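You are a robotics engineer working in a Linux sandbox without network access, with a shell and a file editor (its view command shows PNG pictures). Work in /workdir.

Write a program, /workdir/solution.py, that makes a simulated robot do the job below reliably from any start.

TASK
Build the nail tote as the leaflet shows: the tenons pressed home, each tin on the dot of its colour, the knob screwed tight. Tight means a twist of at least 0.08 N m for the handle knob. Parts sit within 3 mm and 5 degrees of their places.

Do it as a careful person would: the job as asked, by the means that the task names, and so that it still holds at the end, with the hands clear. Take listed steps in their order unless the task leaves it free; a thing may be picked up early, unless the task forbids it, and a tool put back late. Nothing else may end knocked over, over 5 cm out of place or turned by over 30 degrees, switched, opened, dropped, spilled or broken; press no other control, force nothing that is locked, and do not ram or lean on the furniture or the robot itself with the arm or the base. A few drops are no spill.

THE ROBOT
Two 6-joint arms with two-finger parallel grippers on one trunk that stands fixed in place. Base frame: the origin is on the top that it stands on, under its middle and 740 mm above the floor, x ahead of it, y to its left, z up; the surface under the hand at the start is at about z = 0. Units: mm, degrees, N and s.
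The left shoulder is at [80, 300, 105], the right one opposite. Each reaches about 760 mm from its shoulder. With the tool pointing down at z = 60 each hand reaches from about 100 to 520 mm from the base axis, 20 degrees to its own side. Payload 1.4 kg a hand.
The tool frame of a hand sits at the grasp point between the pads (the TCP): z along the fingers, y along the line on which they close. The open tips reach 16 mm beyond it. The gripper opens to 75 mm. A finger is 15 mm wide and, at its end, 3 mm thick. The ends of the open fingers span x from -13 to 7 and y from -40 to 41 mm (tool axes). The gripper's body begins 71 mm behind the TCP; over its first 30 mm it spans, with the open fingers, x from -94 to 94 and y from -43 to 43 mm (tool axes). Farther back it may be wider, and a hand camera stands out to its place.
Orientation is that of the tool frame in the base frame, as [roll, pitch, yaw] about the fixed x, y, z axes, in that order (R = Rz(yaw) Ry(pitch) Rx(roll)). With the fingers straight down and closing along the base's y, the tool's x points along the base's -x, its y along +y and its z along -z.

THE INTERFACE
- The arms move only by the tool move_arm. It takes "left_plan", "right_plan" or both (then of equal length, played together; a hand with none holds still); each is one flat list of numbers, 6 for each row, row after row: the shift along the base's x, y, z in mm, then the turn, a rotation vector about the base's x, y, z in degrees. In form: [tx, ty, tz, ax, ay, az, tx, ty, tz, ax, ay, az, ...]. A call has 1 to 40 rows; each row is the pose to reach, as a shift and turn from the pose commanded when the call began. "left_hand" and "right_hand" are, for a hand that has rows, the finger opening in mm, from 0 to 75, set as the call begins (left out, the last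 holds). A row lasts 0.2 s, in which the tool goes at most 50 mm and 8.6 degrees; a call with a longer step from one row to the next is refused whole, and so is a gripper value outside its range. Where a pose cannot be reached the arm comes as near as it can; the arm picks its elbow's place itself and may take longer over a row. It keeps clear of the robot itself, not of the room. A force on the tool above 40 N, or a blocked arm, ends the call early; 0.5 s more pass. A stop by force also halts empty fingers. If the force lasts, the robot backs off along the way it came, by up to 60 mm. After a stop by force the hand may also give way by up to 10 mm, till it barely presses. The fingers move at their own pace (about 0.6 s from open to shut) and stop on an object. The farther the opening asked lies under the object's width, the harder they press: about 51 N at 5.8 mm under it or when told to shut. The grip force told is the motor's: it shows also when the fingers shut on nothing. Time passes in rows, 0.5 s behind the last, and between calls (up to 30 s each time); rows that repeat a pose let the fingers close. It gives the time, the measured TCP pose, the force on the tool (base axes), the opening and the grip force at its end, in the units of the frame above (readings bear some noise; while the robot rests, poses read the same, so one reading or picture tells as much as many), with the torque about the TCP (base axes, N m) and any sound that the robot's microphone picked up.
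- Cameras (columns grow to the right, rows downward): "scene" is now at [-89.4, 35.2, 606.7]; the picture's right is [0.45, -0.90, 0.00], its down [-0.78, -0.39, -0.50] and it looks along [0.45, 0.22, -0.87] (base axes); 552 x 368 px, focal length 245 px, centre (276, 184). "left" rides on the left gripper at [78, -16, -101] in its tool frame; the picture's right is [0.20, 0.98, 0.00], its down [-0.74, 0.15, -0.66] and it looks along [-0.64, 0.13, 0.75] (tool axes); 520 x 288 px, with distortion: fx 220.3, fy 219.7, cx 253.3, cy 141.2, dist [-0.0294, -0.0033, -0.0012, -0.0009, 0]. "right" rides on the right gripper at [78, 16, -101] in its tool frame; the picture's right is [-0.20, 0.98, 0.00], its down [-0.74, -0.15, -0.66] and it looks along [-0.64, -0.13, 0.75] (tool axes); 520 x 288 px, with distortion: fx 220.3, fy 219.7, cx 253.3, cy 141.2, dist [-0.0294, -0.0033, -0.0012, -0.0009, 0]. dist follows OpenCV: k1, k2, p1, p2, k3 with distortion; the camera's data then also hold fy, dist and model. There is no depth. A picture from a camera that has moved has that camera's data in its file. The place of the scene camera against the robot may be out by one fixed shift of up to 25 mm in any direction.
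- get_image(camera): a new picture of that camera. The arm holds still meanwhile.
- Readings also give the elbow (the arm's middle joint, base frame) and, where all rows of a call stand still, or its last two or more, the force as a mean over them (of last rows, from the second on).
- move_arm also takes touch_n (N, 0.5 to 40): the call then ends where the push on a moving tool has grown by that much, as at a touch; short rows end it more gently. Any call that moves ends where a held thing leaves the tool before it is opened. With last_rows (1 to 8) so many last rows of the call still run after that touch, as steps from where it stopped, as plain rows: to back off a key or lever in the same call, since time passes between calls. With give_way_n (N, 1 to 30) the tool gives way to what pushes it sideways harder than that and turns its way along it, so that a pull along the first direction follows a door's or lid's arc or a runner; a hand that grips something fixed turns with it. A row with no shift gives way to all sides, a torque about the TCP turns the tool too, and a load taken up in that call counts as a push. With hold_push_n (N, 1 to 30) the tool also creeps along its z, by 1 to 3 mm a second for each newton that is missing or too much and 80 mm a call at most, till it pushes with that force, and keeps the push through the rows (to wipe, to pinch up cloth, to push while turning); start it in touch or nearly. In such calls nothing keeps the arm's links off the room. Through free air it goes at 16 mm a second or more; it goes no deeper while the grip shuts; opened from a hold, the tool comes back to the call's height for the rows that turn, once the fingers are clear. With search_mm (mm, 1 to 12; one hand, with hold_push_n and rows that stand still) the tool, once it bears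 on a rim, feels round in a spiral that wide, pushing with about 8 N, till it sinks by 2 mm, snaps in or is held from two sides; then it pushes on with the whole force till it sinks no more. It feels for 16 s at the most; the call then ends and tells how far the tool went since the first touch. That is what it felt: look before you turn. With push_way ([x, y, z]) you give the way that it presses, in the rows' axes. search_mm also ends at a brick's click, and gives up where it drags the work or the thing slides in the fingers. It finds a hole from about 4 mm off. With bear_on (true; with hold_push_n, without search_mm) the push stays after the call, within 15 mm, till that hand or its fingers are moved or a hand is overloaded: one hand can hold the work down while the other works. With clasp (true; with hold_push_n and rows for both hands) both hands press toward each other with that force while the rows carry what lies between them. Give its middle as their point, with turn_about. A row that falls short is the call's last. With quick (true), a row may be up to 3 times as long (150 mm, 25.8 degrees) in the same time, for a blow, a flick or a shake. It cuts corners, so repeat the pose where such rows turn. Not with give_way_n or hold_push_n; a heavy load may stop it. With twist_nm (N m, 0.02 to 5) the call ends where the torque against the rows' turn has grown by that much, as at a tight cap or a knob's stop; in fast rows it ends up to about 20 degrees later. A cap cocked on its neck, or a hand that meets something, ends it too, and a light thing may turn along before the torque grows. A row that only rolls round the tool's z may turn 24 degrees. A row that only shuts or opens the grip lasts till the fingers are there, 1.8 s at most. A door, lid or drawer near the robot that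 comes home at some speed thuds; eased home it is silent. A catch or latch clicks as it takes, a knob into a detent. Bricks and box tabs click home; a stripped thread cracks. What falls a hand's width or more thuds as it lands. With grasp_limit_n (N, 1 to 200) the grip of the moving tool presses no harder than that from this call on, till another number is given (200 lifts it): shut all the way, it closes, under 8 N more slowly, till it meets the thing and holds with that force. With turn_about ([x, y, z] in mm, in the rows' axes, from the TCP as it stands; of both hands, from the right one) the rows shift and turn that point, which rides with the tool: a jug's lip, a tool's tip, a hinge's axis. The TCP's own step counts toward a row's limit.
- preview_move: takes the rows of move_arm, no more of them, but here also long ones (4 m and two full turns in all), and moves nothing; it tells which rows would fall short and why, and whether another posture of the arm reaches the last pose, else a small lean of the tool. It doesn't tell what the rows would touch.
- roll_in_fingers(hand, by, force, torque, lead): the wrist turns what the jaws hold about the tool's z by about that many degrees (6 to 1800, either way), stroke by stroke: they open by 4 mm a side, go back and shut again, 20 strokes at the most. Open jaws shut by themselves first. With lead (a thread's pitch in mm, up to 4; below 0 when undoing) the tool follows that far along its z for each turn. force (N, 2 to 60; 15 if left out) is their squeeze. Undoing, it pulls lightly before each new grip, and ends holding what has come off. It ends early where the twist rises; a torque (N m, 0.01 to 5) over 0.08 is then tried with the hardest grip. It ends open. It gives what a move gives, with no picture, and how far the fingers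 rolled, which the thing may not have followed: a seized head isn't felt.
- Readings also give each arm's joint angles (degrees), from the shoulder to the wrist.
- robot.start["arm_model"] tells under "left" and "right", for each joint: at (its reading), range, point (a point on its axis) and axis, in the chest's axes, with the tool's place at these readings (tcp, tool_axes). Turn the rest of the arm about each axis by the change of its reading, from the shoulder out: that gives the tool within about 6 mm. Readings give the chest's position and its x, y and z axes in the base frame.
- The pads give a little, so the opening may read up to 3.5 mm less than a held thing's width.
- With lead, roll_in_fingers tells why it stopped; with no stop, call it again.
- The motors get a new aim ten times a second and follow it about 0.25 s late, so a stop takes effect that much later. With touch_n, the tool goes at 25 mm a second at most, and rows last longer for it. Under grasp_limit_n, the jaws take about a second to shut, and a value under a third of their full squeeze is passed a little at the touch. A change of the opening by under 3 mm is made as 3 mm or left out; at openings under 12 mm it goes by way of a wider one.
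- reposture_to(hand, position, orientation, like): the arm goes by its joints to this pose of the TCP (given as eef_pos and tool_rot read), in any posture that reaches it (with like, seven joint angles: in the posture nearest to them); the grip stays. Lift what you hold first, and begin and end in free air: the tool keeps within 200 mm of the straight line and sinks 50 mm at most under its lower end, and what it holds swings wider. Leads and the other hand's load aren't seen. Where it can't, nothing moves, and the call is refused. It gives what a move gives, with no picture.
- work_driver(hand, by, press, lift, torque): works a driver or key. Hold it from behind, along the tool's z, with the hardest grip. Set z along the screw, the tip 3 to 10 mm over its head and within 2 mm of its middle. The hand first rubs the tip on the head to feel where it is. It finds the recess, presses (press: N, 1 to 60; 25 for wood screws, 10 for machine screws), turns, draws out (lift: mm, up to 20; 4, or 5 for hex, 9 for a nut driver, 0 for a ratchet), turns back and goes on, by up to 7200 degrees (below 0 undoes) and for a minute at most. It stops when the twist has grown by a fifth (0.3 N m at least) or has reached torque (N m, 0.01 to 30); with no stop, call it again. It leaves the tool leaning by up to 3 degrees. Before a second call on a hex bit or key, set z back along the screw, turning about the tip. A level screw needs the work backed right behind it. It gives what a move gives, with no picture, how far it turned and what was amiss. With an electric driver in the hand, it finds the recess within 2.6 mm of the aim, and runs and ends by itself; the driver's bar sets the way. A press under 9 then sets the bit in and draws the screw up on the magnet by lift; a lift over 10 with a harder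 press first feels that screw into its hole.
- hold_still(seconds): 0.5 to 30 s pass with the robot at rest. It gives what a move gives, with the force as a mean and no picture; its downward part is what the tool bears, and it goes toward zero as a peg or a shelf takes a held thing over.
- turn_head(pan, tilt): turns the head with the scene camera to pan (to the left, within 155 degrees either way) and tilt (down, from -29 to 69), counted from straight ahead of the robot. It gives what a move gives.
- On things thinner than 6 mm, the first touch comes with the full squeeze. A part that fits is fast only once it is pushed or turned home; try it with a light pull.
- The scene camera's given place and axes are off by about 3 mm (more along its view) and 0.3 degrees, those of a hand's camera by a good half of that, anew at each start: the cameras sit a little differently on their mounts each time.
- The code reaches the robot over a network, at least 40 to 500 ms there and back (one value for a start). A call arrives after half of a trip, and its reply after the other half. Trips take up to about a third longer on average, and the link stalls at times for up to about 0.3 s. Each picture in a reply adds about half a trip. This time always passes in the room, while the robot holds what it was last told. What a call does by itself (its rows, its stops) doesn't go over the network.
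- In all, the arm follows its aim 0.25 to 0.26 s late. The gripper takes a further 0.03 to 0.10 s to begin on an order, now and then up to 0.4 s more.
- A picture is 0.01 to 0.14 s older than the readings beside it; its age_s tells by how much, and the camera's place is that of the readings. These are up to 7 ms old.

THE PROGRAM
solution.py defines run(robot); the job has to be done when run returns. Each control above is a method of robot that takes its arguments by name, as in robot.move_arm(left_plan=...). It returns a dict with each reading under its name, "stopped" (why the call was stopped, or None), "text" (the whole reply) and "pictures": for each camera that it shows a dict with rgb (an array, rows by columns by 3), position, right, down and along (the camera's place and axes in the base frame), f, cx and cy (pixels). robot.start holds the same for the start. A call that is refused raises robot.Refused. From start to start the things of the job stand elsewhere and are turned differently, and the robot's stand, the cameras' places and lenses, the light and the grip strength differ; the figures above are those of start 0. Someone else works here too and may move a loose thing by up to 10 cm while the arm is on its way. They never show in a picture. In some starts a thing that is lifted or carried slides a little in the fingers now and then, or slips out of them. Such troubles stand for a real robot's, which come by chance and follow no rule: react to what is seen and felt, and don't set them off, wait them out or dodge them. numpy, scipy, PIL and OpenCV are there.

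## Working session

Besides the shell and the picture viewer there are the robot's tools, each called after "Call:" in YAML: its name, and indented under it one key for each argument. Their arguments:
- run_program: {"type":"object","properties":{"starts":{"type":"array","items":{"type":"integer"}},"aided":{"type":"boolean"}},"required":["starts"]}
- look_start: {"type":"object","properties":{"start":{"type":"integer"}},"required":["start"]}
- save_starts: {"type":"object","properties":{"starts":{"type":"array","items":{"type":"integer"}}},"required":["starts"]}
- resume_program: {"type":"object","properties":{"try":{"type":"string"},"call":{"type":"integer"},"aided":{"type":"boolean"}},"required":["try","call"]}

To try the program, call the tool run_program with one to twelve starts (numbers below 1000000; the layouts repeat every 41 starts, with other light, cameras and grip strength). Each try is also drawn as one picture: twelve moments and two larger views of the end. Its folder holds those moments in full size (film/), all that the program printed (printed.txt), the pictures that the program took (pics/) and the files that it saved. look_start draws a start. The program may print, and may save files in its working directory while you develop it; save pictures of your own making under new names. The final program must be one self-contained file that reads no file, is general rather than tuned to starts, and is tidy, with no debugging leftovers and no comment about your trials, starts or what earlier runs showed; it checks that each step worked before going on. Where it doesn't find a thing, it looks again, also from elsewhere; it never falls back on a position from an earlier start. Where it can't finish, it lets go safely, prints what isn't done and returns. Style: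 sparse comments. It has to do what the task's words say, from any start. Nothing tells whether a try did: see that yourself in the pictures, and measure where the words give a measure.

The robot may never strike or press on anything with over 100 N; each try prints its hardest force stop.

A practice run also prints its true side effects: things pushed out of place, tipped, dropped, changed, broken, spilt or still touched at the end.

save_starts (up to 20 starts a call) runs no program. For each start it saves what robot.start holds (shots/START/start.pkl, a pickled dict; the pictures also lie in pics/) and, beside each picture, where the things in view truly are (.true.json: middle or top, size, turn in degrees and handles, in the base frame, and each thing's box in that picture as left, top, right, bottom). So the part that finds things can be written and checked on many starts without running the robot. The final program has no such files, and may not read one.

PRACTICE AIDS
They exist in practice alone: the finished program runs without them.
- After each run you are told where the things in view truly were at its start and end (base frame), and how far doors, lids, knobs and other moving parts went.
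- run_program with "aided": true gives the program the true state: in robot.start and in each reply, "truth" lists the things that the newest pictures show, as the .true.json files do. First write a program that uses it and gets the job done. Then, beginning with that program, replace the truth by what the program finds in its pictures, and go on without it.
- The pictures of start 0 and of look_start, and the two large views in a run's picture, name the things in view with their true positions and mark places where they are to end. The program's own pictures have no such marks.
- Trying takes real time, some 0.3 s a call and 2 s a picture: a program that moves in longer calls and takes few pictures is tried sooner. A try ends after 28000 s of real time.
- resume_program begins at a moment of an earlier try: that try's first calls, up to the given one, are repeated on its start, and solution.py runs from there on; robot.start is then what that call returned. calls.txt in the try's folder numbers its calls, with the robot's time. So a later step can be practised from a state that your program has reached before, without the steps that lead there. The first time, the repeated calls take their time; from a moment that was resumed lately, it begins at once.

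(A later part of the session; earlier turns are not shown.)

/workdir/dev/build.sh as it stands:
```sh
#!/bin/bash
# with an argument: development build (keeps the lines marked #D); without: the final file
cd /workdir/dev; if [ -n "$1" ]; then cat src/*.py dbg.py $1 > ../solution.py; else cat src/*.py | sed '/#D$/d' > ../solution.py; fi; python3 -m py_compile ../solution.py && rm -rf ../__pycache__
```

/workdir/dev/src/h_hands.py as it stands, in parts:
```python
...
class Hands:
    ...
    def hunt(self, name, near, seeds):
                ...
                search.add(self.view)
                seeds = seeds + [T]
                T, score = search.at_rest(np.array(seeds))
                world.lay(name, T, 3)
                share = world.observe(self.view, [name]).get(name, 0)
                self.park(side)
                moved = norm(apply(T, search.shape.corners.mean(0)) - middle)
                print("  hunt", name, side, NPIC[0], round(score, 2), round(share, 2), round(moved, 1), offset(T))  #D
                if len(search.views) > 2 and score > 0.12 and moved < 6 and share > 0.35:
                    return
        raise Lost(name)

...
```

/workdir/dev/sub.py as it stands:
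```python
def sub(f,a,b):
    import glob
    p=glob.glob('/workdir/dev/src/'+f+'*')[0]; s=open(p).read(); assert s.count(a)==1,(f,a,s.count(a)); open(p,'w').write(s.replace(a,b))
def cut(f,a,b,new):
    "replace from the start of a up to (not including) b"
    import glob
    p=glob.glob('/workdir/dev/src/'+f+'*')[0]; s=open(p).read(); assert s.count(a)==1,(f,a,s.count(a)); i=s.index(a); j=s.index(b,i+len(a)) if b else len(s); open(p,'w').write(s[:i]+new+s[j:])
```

View /tmp/m.jpg

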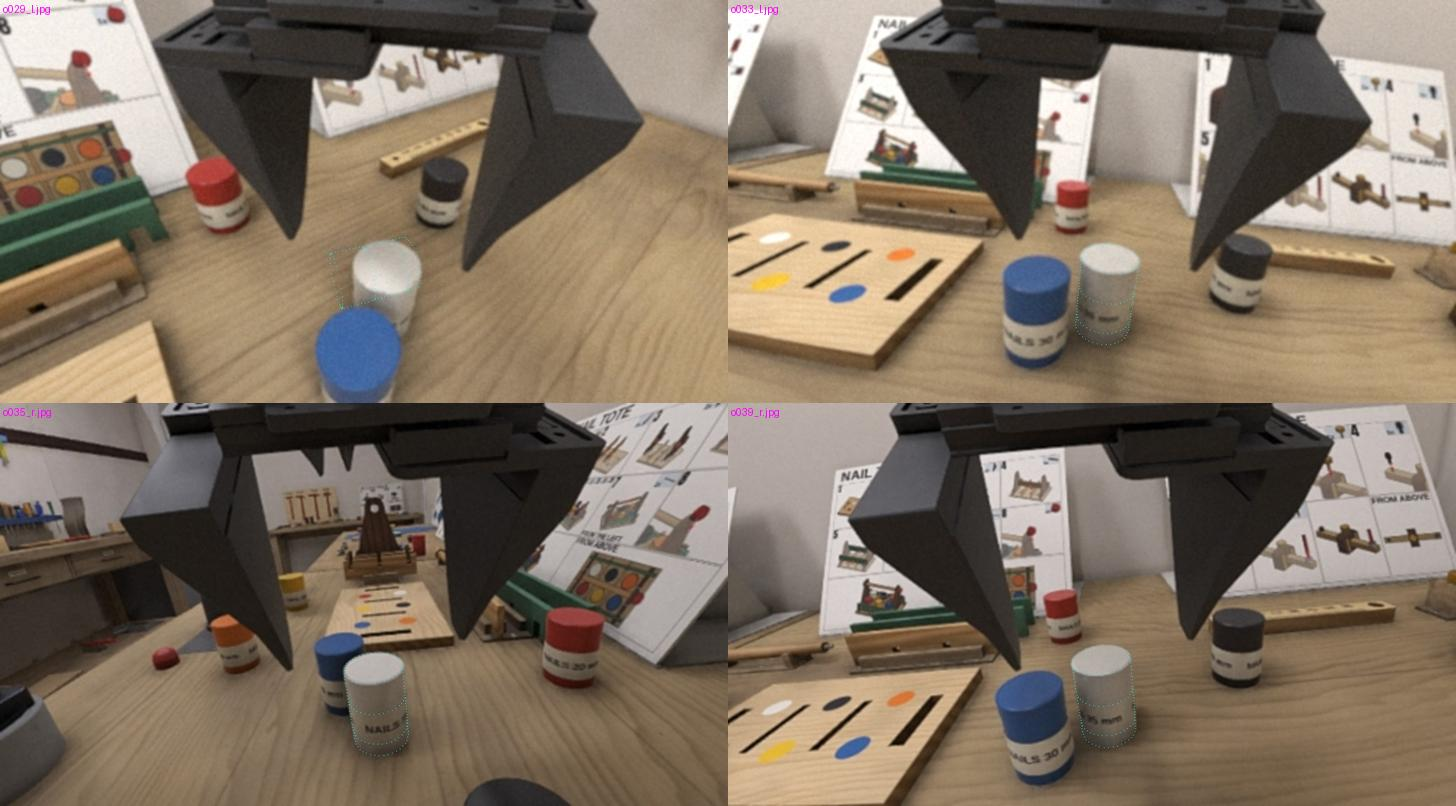

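```bash
cd /workdir/dev; cat > _e.py <<'EOF'
from sub import *
sub('h_','''and moved < 6 and share > 0.35:''','''and moved < 6 and max(share, score - 0.1) > 0.35:''')
EOF
python3 _e.py; cat src/i_job.py
```

```text
# ---------------------------------------------------------------- the job

SEATS = {"cross 1": pose(Rz(90), [-CROSS_X, 0, 0]), "cross 2": pose(Rz(90), [CROSS_X, 0, 0]),
         "end 1": pose(Rz(90), [END_X, 0, 0]), "end 2": pose(Rz(90), [-END_X, 0, 0]),
         "long": np.eye(4), "side 1": shift(0, SIDE_Y, 0), "side 2": shift(0, -SIDE_Y, 0)}
MOUTH = {"cross": 12, "end": 12, "long": 40, "side": 40}
LOWEST = {"cross": 0, "end": 0, "long": 13, "side": 0}


class Job(Hands):
    def work_place(self):
        """A pose for the floor that both arms work well at, clear of the racks and of as many tins as can be."""
        world, floor = self.world, SHAPES["floor"]
        room = Room(world, "left", without=("right", "floor", *self.loose()))
        places = [pose(Rz(-90), [x, y, FLOOR_TOP]) for x in range(225, 271, 5) for y in range(45, 101, 5)]
        return min(places, key=lambda T: 30 * max(0, 22 - room.spare(apply(T, floor.bulk)).min())
                   + 25 * len(self.in_the_way(T)) + norm(T[:2, 3] - [250, 70]))

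    def in_the_way(self, T):
        floor = SHAPES["floor"]
        return [name for name in self.loose() if floor.distance(apply(inv(T), self.world.where(name)[:3, 3])) < 42]

    def set_floor(self):
        world, place = self.world, self.work_place()
        error = offset(inv(place) @ world.where("floor"))
        if not world.parent["floor"] and norm(error[:3]) < 12 and norm(error[3:]) < 5:
            return
        for name in [world.load(side) for side in SIGN if world.load(side) not in (None, "floor")] + self.in_the_way(place):
            if not self.move_aside(name, place):
                raise Trouble(f"the {name} is in the floor's way")

        def planner():
            return self.plan("floor", all_grasps("floor"), STILL, place, STILL, (75, 75))

        if planner().ease < 1:
            self.move_aside("floor", NOWHERE, planner, 3)
        plan = planner()
        self.pick("floor", plan, 75)
        self.put_down("floor", plan, place, 75)

    def in_compartment(self, name):
        parent = self.world.parent[name]
        return parent == "floor" or parent and norm(self.in_tote(name)[:3, 3] - [*DOTS[name], 0]) < 12

    def plan_tin(self, name):
        goal = self.world.where("floor") @ shift(*DOTS[name], 0)
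        if self.in_compartment(name):
            return self.plan(name, round_grasps("tin", room=5.5), TURNS, goal, TURNS, (0, 0))
        return self.plan(name, round_grasps("tin"), TURNS, goal, TURNS, (65, 68))

    def set_tin(self, name):
        if self.world.parent[name] != "floor":
            self.place_tin(name)

    def place_tin(self, name, bias=(0, 0)):
        """Carries a tin to its dot, or shifts it there within its compartment."""
        world, rig, inside = self.world, self.rig, self.in_compartment(name)
        if not inside:
            self.make_handy(name, lambda: self.plan_tin(name))
        plan = self.plan_tin(name)
        side, dot = plan.side, shift(*np.subtract(DOTS[name], bias), 0)
        rig.make_way(side)
        print("  tin", side, round(plan.ease, 1), plan.grasp.cost * 15)  #D
        if not inside:
            self.pick(name, plan, 65)
            self.go(side, self.tool_for(name, raised(dot @ plan.turn_to, 68)))
            self.lower_tin(name, side, dot @ plan.turn_to)
        elif world.parent[name] == "floor":
            self.pick(name, plan, 4)
        seat = dot @ pose(Rz(heading(self.in_tote(name)[:, 0])))
        for _ in range(4):
            self.look(side)
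            foot = world.value[name][:3, 3]
            if rig.settle(side, self.tool_for(name, raised(seat, 1.5)), 1.0, foot, (1, 1, 0.35, 0.3, 0.3, 0.08), 3):
                break
        b = offset(inv(seat) @ self.in_tote(name))  #D
        world.put(name, shift(*self.in_tote(name)[:2, 3], 0), [1.5, 1.5, 0.1, 0.1, 0.1, 0], "floor")
        self.release(side)
        self.look(side)
        print("  set", b, world.value[name][:2, 3] - DOTS[name])  #D

    def lower_tin(self, name, side, seat):
        """Lowers a tin between the dividers; where one holds it up, it is set right again."""
        world, rig = self.world, self.rig
        self.look(side)
        for tried in range(5):
            rig.line(side, self.tool_for(name, raised(seat, 47)), 8)
            self.look(side)
            foot = world.value[name][:3, 3]
            rig.settle(side, self.tool_for(name, raised(seat, 46)), 1.2, foot, (1, 1, 0.2, 0.5, 0.5, 0.1), 3)
            rig.line(side, self.tool_for(name, raised(seat, 26)), 6)
            if self.in_tote(name)[2, 3] < 33:
                rig.line(side, self.tool_for(name, raised(seat, 6)), 8)
                self.look(side)
                return rig.line(side, self.tool_for(name, raised(seat, 1.5)), 4)
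            print("  held up", offset(inv(seat) @ self.in_tote(name)))  #D
            world.unsettle(name, 2.0)
            if tried % 2:
                rig.line(side, self.tool_for(name, raised(seat, 68)), 12)
                self.inspect(side)
        raise Trouble(f"the {name} tin is held up")

    def check_tins(self):
        """Looks at all tins from both hands, and shifts those that are off their dots."""
        bias = dict.fromkeys(DOTS, 0.0)
        for again, limit in enumerate((1.6, 1.8, 2.0, 2.2, 2.4)):
            self.measure_tins()
            wrong = [name for name in DOTS if norm(self.off_dot(name)) > limit]
            if not wrong:
                return
            for name in wrong:
                bias[name] += 0.6 * bool(again) * self.off_dot(name).clip(-3, 3)
                self.place_tin(name, bias[name])
        raise Trouble("not all tins are on their dots")

    def measure_tins(self):
        world = self.world
        for name in DOTS:
            self.set_tin(name)
            world.doubt(name, [1.5, 1.5, 0, 0, 0, 0])
        for side in SIGN:
            self.park(OTHER[side])
            for x in (-30, 30):
                lids = [[x + dx, y, TIN_HEIGHT] for dx in (-32, 32) for y in (-29, 29)]
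                self.watch(side, apply(world.where("floor"), lids), -x * SIGN[side] - 30 * SIGN[side], 20, 190)
                self.look(side)
        print("  tins", *[world.value[name][:2, 3] - DOTS[name] for name in DOTS])  #D

    def off_dot(self, name):
        return self.in_tote(name)[:2, 3] - DOTS[name]

    def panel_goal(self, name):
        """Where the fingers let a panel go, and how far above that it has to be brought."""
        kind = self.world.kind[name]
        return raised(self.world.where("floor") @ SEATS[name], LOWEST[kind]), MOUTH[kind] + 12 - LOWEST[kind]

    def plan_panel(self, name):
        goal, lift = self.panel_goal(name)
        return self.plan(name, panel_grasps(self.world.kind[name]), HALF_TURNS, goal, HALF_TURNS, (30, lift), ("left", "right"))

    def right_panel(self, name):
        """For a panel that no hand can take to its place as it lies: one hand passes it to the other."""
        floor = self.world.where("floor")

        def planner():
            return self.plan_hand_over(name, *self.panel_goal(name))

        plan = planner()
        if plan.ease < 1 and self.move_aside(name, floor, planner, 3, rest=1):
            plan = planner()
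        if plan.ease >= 1:
            self.hand_over(name, plan)
        elif not self.move_aside(name, floor, lambda: self.plan_panel(name), 2) and name in self.loose():
            raise Lost(name)

    def tool_for(self, name, T):
        """The tool pose that brings a held thing to a pose in the tote's frame."""
        return self.world.where("floor") @ T @ inv(self.world.value[name])

    def in_tote(self, name):
        return inv(self.world.where("floor")) @ self.world.where(name)

    def fit_panel(self, name):
        world, tenon = self.world, MOUTH[self.world.kind[name]] < 20
        if world.parent[name] != "floor":
            self.snaps = self.rig.snaps
            self.insert_panel(name)
        if tenon or self.lift_of(name) > 1.5:
            self.press_home(name)
        if tenon and self.rig.snaps == self.snaps:
            raise Trouble(f"the tenon of the {name} does not snap home")
        if not tenon and self.lift_of(name) > 2.5:
            raise Trouble(f"the {name} does not go down")
        seat = max(SEATS[name] @ HALF_TURNS, key=lambda T: T[:, 0] @ world.value[name][:, 0])
        world.put(name, seat, [0.2, 0.2, 0.3, 0.4, 0.2, 0.3], "floor")

    def lift_of(self, name):
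        """How far the higher end of a board stands above its seat."""
        return apply(self.in_tote(name), [[-60, 0, 0], [60, 0, 0]])[:, 2].max()

    def insert_panel(self, name):
        world = self.world
        for _ in range(2):
            if self.plan_panel(name).ease < 0:
                self.right_panel(name)
        kind, plan = world.kind[name], self.plan_panel(name)
        if plan.ease < 0:
            raise Blocked(f"no hand can bring the {name} to its place")
        side, seat, mouth = plan.side, SEATS[name] @ plan.turn_to, MOUTH[kind]
        self.pick(name, plan, 30 if world.parent[name] else 50)
        self.go(side, self.tool_for(name, raised(seat, mouth + 22) @ pose(Rz(35 * (kind == "long")))))
        keys = apply(world.where("floor") @ seat, [[x, 0, mouth - 8] for x in (-60, -30, 0, 30, 60)])
        later = [self.tool_for(name, raised(seat, height)) for height in (mouth + 5, 0)]
        self.watch(OTHER[side], keys, (75 if mouth < 20 else 45) * SIGN[side], later=later)
        world.unsettle(name, 1.0)
        self.look_both(side)
        if not (self.enter_tenon if mouth < 20 else self.enter_notches)(name, side, seat):
            raise Trouble(f"the {name} does not go in")
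        left = 0 if mouth < 20 else max(self.in_tote(name)[2, 3], 0) / 2
        world.put(name, raised(seat, left), [0.2, 0.2, 0.8 + left, 0.4, 0.4 + left / 4, 0.3], "floor")
        self.release(plan.side)
        world.unsettle("floor", 1.5)
        self.look_both(side)
        print("  lift", self.lift_of(name))  #D

    def enter_tenon(self, name, side, seat):
        """Dips one corner of the tenon into the slot, pushes it into the slot's corner and rights the panel."""
        world, rig, half = self.world, self.rig, THICK[self.world.kind[name]] / 2
        room = Room(world, side, without=(name, "floor"), loaded=False)

        def tipped(signs, along, across, height, nod, lean):
            corner = np.array([30, half, -12]) * signs
            T = pose(Ry(nod * signs[0]) @ Rx(-lean * signs[1]), np.array([30 - along, half - across, height]) * signs)
            return self.tool_for(name, seat @ T @ shift(*-corner))

        inset = 1 + 0.45 * half
        stages = [(0, (4, inset, 4, 6, 8), (0, 0, 0)), (3, (4, inset, -0.8, 6, 8), (0, 0, -2)),
                  (3, (4, 0, -2, 6, 8), (0, 2.6, -2)), (4, (4, 0, -2.5, 6, 0), (0, 1, -1)),
                  (3, (0, 0, -3, 6, 0), (1.3, 0, -0.5)), (5, (0, 0, -8, 0, 0), (1.3, 0, -3)),
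                  (3, (0, 0, -11, 0, 0), (0, 0, -4))]
        grip = inv(world.value[name])[0, 3]
        corners = sorted((-min(room.ease(tipped((a, b, 1), *stages[0][1])), 8) - a * grip / 30, (a, b, 1))
                         for a in (1, -1) for b in (1, -1))
        corners = [signs for cost, signs in corners if cost < 0] or [corners[0][1]]
        for _, signs in zip(range(7), itertools.cycle(corners)):
            corner = np.array([30, half, -12]) * signs
            rig.line(side, tipped(signs, 4, inset, 7, 6, 8), 12)
            self.look_both(side)
            tip = apply(world.value[name], corner)
            rig.settle(side, tipped(signs, *stages[0][1]), 1.3, tip, (0.7, 0.7, 0.5, 0.5, 0.5, 1), 3)
            axes = (world.where("floor") @ seat)[:3, :3] * signs
            log = []  #D
            for k, ((_, a, push_a), (rows, b, push_b)) in enumerate(zip(stages, stages[1:])):
                shares = (np.arange(rows) + 1)[:, None] / rows
                rig.guide(side, [tipped(signs, *v) for v in a + shares * np.subtract(b, a)],
                          (push_a + shares * np.subtract(push_b, push_a)) @ axes.T, tip)
                depth = -apply(self.in_tote(name), corner)[2]
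                log.append(depth)  #D
                if k == 2 and depth < 1.5:
                    break
            rig.relax(side)
            print("  tenon", signs, np.array(log), offset(inv(seat) @ self.in_tote(name)))  #D
            _, across, height = (inv(seat) @ self.in_tote(name))[:3, 3]
            if height < 5.5 and abs(across) < 13:
                return True
            rig.line(side, raised(world.where(side), 8 + max(depth, 0)), 8)
            world.unsettle("floor", 1.5)
            world.unsettle(name, 1.0)
        return False

    def enter_notches(self, name, side, seat):
        """Lowers a board into its notches; where it is held up, it is set right again and wriggled."""
        world, rig, lowest = self.world, self.rig, LOWEST[self.world.kind[name]]
        hover = 44
        for _ in range(7):
            rig.line(side, self.tool_for(name, raised(seat, hover)), 10)
            self.look_both(side)
            middle = world.value[name][:3, 3]
            rig.settle(side, self.tool_for(name, raised(seat, hover)), 0.8, middle, (1, 1, 0.2, 0.5, 0.5, 1.5), 4)
            log = [offset(inv(seat) @ self.in_tote(name))]  #D
            for goal in (33, 13, -2):
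                if max(goal, lowest - 2) < hover - 4:
                    rig.line(side, self.tool_for(name, raised(seat, max(goal, lowest - 2))), 6)
                    if self.in_tote(name)[2, 3] > max(goal, lowest - 2) + 4:
                        break
            height = self.in_tote(name)[2, 3]
            print("  notch", log[0], offset(inv(seat) @ self.in_tote(name)))  #D
            if height < lowest + 3.5:
                return True
            hover = height + 4
            world.unsettle("floor", 0.7)
            world.unsettle(name, 1.0)
        return False

    def press_home(self, name):
        """Presses on the middle of a panel's top edge; with a tenon, until that snaps."""
        world, rig, tall = self.world, self.rig, self.world.kind[name] == "end"
        opening, tenon = 6 if tall else 24, MOUTH[world.kind[name]] < 20
        grasps = [Grasp(down(yaw, tilt), UP * (154 if tall else 40) - 16 * down(yaw, tilt)[:, 2], opening, (0, 0),
                        14, tilt / 10) for yaw in (range(0, 360, 15) if tall else (90, 270)) for tilt in (0, 10, 20, 30)]
        plan = self.plan(name, grasps, STILL, world.where(name), STILL, (14, 14), ("left", "right"))
        side = plan.side
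        self.go(side, raised(world.where(name) @ plan.grasp.G, 15 if tenon else 25), opening=opening)
        if self.look(side).get(name, 1) < 0.12 and tenon and rig.snaps == self.snaps:
            raise Lost(name)
        T = world.where(name) @ plan.grasp.G
        rig.settle(side, raised(T, 15), 1.2, TIPS, tries=3)
        rig.line(side, raised(T, -3 - world.value[name][2, 3]), 8)
        for force in (12, 17, 22, 27, 32) if tenon else (8,):
            rig.press(side, -force * UP, TIPS, 3)
            if rig.snaps > self.snaps:
                break
        rig.relax(side)
        rig.line(side, raised(T, 15), 12)
        print("  press", name, force, rig.snaps - self.snaps)  #D
        if not tenon:
            world.value[name][2, 3] = 0
            world.doubt(name, [0, 0, 3, 0, 1, 0])
            self.look_both(side)
```

```bash
cd /workdir/dev; cat src/j_handle.py; cat ex19.py
```

```text
# ---------------------------------------------------------------- the handle

ROD_TIP, STUD_TIP, ROD_HALFWAY, ROD_HOME = 103.0, 113.0, -84.0, 1.0
ROLL_FROM, ROLL_TO = -15, 105


class Handle(Job):
    knob_started = False

    def rod_at(self, plan, tip, roll=0.0):
        """The tool pose that holds the rod level with the end of its shaft at this point of the tote."""
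        return self.tool_for("rod", pose(Rx(roll), tip) @ shift(-ROD_TIP, 0, 0) @ plan.turn_to)

    def rod_tip(self):
        return apply(self.in_tote("rod"), [ROD_TIP, 0, 0])

    def feed_rod(self, plan, x, pace=8):
        self.rig.line(plan.side, self.rod_at(plan, [x, 0, ROD_Z]), pace)
        self.world.doubt("floor", [2, 0.7, 0, 0, 0, 0.3])
        self.world.unsettle("rod", 0.7)
        self.look_both(plan.side)
        return self.rod_tip()[0]

    def wriggle_rod(self, plan, face):
        """Leans the rod's end lightly on the rim of the hole, and circles and rolls it until it slips in."""
        rig, side, aim = self.rig, plan.side, np.array([face + 4, 0, ROD_Z])
        tip, push = apply(self.world.value["rod"], [ROD_TIP, 0, 0]), 1.5 * self.world.where("floor")[:3, 0]
        rig.settle(side, self.rod_at(plan, aim - [7, 0, 0]), 0.8, tip, (1, 0.25, 1, 0.4, 0.4, 0.4), 3)
        log = [self.rod_tip() - [face, 0, ROD_Z]]  #D
        shares = (0.25, 0.5, 0.75, 1)
        rig.guide(side, [self.rod_at(plan, aim - [7 * (1 - t), 0, 0]) for t in shares], np.outer(shares, push), tip)
        for turns in np.arange(1, 31).reshape(3, 10) / 10:
            log.append(self.rod_tip() - [face, 0, ROD_Z])  #D
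            if self.rod_tip()[0] > face + 5.5:
                break
            poses = [self.rod_at(plan, aim + Rx(360 * t)[1] * 1.7 * t, 9 * np.sin(2 * np.pi * t)) for t in turns]
            rig.guide(side, poses, [push] * 10, tip)
        print("  wriggle", *log, self.rod_tip() - [face, 0, ROD_Z])  #D

    def thread_rod(self, plan, face, stop):
        """Feeds the held rod through the hole that opens at x = face, until its middle is at stop."""
        side = plan.side
        self.feed_rod(plan, self.rod_tip()[0])
        self.feed_rod(plan, face - 20)
        self.watch(OTHER[side], apply(self.world.where("floor"), [[face - k, 0, ROD_Z] for k in (15, 30, 60)]),
                   30 * SIGN[side], 40, 170, [self.rod_at(plan, [face + 16, 0, ROD_Z])])
        self.look_both(side)
        for attempt in range(9):
            for depth in (-14, -4)[attempt % 3 > 0:]:
                self.feed_rod(plan, face + depth)
            self.wriggle_rod(plan, face)
            if self.rod_tip()[0] > face + 3.5 and self.feed_rod(plan, face + 13, 4) > face + 8:
                break
        else:
            raise Trouble("the rod does not go through its hole")
        ends = [self.rod_at(plan, [x, 0, ROD_Z]) for x in np.linspace(face + 16, stop + ROD_TIP, 3)]
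        self.watch(OTHER[side], apply(self.world.where("floor"), [[stop + STUD_TIP, 0, ROD_Z]]), 30 * SIGN[side], 40, 170, ends)
        for spare in (5, 7, 9):
            self.feed_rod(plan, stop + ROD_TIP, 10)
            print("  rod", offset(self.in_tote("rod")))  #D
            if self.in_tote("rod")[0, 3] > stop - spare:
                return
        raise Trouble("the rod sticks in its hole")

    def plan_rod(self, places, x, lift):
        goal = self.world.where("floor") @ shift(x, 0, ROD_Z)
        return self.plan("rod", rod_grasps(*places), LEANS, goal, LEANS, (lift, 0), ("left",))

    def in_line(self, name):
        """Whether this is the rod or the knob, and at the handle's line."""
        x, y, z = self.rod_tip() if name == "rod" else self.in_tote(name)[:3, 3]
        return name in ("rod", "knob") and abs(x) < END_X + 45 and np.hypot(y, z - ROD_Z) < 15

    def start_rod(self):
        """Feeds the rod through the first end, as far as the hand can follow it."""
        world = self.world

        def planner():
            return self.plan_rod([(-36, 180), (-25, 180)], ROD_HALFWAY, 40)

        if not self.in_line("rod"):
            self.make_handy("rod", planner, 1)
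        plan = planner()
        if not self.in_line("rod"):
            self.pick("rod", plan, 40)
            self.go(plan.side, self.rod_at(plan, [-END_X - 36, 0, ROD_Z]))
        self.thread_rod(plan, -END_X - 6, ROD_HALFWAY)
        self.leave_rod()

    def leave_rod(self):
        x = self.in_tote("rod")[0, 3]
        if x < -15:
            self.world.put("rod", pose(Ry(2), [x, 0, ROD_Z]), [2, 1, 1, 0, 2.5, 2], "floor")
        else:
            self.world.put("rod", shift(ROD_HOME, 0, ROD_Z - 0.4), [1.5, 0.3, 0.2, 0, 0.1, 0.1], "floor")
        self.release("left")

    def fit_rod(self):
        if not self.in_line("rod") or self.world.load("left") and self.plans["left"].grasp.G[0, 3] < 0:
            self.start_rod()
        plan = self.plan_rod([(30, 0), (30, 180), (15, 0)], ROD_HOME, 0)
        self.take("rod", plan)
        self.thread_rod(plan, END_X - 6, ROD_HOME + 2)
        self.leave_rod()

    def knob_face(self):
        """The middle of the knob's flat face, in the right tool's frame."""
        held = self.world.load("right") == "knob"
        return (self.world.value["knob"] if held else inv(self.plans["right"].grasp.G))[:3, 3]

    def knob_at(self, gap, roll):
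        """The right tool's pose with the knob's flat face this far from the rod's shoulder."""
        middle = pose(Ry(-90) @ Rz(roll + 180), [self.rod_tip()[0] + gap, 0, ROD_Z - 0.3])
        return self.world.where("floor") @ middle @ shift(*-self.knob_face())

    def knob_gap(self):
        return self.in_tote("knob")[0, 3] - self.rod_tip()[0]

    def plan_knob(self):
        here = self.world.where("knob")
        return self.plan("knob", round_grasps("knob", (0,)), TURNS, here, TURNS, (60, 60), ("right",))

    def hold_rod(self):
        """The left hand keeps the rod from turning."""
        world = self.world
        grasps = rod_grasps((-62, 0), (-48, 180))
        self.take("rod", self.plan("rod", grasps, LEANS[2:5], world.where("rod"), STILL, (0, 0), ("left",)))

    def fit_knob(self):
        if self.world.parent["knob"] != "floor":
            self.start_knob()
        self.tighten_knob()

    def start_knob(self):
        """Sets the knob on the stud and turns it until a light pull no longer parts the two."""
        world, rig = self.world, self.rig
        if not self.in_line("knob"):
            self.make_handy("knob", self.plan_knob)
            self.pick("knob", self.plan_knob(), 60)
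            self.look("right")
            self.go("right", self.knob_at(40, ROLL_TO))
            for roll in (ROLL_TO, 45, ROLL_FROM):
                rig.line("right", self.knob_at(40, roll), 35)
                self.look("right")
        rig.line("right", self.knob_at(20, ROLL_FROM), 10)
        if not world.load("left"):
            self.watch("left", apply(world.where("floor"), [[x, 0, ROD_Z] for x in (112, 124)]), -75, 40, 150)
            self.look_both("left")
        self.knob_started = True
        self.hold_rod()
        axis = world.where("floor")[:3, 0]
        rig.press("left", 3 * axis)
        self.look("left")
        hold = world.where("left")
        for attempt in range(6):
            self.turn_knob_on(min(1.5 * attempt, 5), -(4 + attempt % 2) * axis)
            seated, gap = world.where("right"), self.knob_gap()
            rig.line("left", shift(*-9 * axis) @ hold, 3)
            a = self.knob_gap()  #D
            rig.line("right", shift(*9 * axis) @ seated, 3)
            caught = self.knob_gap() < gap + 6
            print("  knob", round(gap, 1), round(a, 1), round(self.knob_gap(), 1), rig.miss("left", hold)[:3], rig.miss("right", seated)[:3])  #D
            rig.line("right", seated if caught else self.knob_at(30, ROLL_FROM), 30)
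            rig.line("left", hold, 3)
            if caught:
                return world.put("knob", pose(Ry(90), [END_X + 10, 0, ROD_Z]), [0.3, 0.3, 2, 0, 0, 0], "floor")
            rig.press("left", 3 * axis)
        raise Trouble("the knob does not catch its thread")

    def turn_knob_on(self, radius, push):
        """One stroke with the knob pushed onto the stud, circling by radius to find it."""
        rig = self.rig
        for gap in (20, 13):
            rig.line("right", self.knob_at(gap, ROLL_FROM), 6)
            self.look("right")
            face = self.knob_face()
            rig.settle("right", self.knob_at(gap, ROLL_FROM), 0.7, face, (1, 0.25, 1, 0.4, 0.05, 0.4), 4)
        rig.guide("right", [self.knob_at(gap, ROLL_FROM) for gap in (12, 11, 10, 9, 8)], np.outer((0, 0, 0.5, 1, 1), push), face)
        for t in np.linspace(0, 1, 31)[1:].reshape(3, 10):
            circling = circle(radius, n=10) * np.sin(np.pi * np.minimum(1.5 * t, 1))[:, None]
            rolls = ROLL_FROM + (ROLL_TO - ROLL_FROM) * t
            rig.guide("right", [self.knob_at(8, roll) @ shift(*xy, 0) for roll, xy in zip(rolls, circling)], [push] * 10, face)

    def stroke(self, roll, opening, **options):
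        rig, arm = self.rig, self.rig.arms["right"]
        start = heading((inv(self.knob_at(0, 0)) @ self.world.where("right"))[:, 0])
        path = [rig.reading_for("right", self.knob_at(0, start + (roll - start) * t)) for t in rig.easing(15)]
        return rig.send("right", [arm.aim] * 3 + arm.lead(path), opening, **options)

    def tighten_knob(self):
        """Screws the knob on, stroke by stroke, until it has held against the twist three times running."""
        world, rig, arm = self.world, self.rig, self.rig.arms["right"]
        axis, tight = world.where("floor")[:3, 0], 0
        self.hold_rod()
        if norm(rig.miss("right", self.knob_at(0, 0), self.knob_face())[:3]) > 20:
            self.go("right", self.knob_at(40, ROLL_FROM), opening=44)
            self.look("right")
            rig.line("right", self.knob_at(0, ROLL_FROM), 8)
        for k in range(40):
            self.stroke(ROLL_FROM, 44)
            if k % 3 == 0:
                world.unsettle("floor", 0.7)
                self.look_both("right")
            rig.settle("right", self.knob_at(0, ROLL_FROM), 1.5, self.knob_face(), (1, 0.5, 1, 0.4, 0.05, 0.4), 2)
            stopped = self.stroke(ROLL_TO, 0, twist_nm=0.2)["stopped"]
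            if arm.opening < 20:
                raise Dropped("knob")
            twist = (arm.torque - rig.arms["left"].torque) @ axis / 2
            print("  stroke", k, round(twist, 2), bool(stopped), arm.opening)  #D
            tight = tight + 1 if stopped or twist > 0.13 else 0
            if tight == 3:
                break
        else:
            raise Trouble("the knob does not get tight")
        self.leave_knob()
        self.leave_rod()

    def leave_knob(self):
        self.rig.relax("right")
        self.rig.grip("right", 44)
        self.rig.line("right", self.world.where("right") @ shift(0, 0, -40), 14)


@guarded
def run(robot):
    job=Build(Counted(robot)); w=job.world
    try:
        for tag,step in job.steps():
            ck(job,tag); job.attempt(step)
        ck(job,'done'); print('>> DONE',job.rig.reply['clock'])
    finally:
        job.withdraw(); verdict(job)
```

```bash
cd /workdir/dev; ./build.sh ex19.py; rm -rf /tmp/src_060; cp -r src /tmp/src_060
```

```text
(no output)
```

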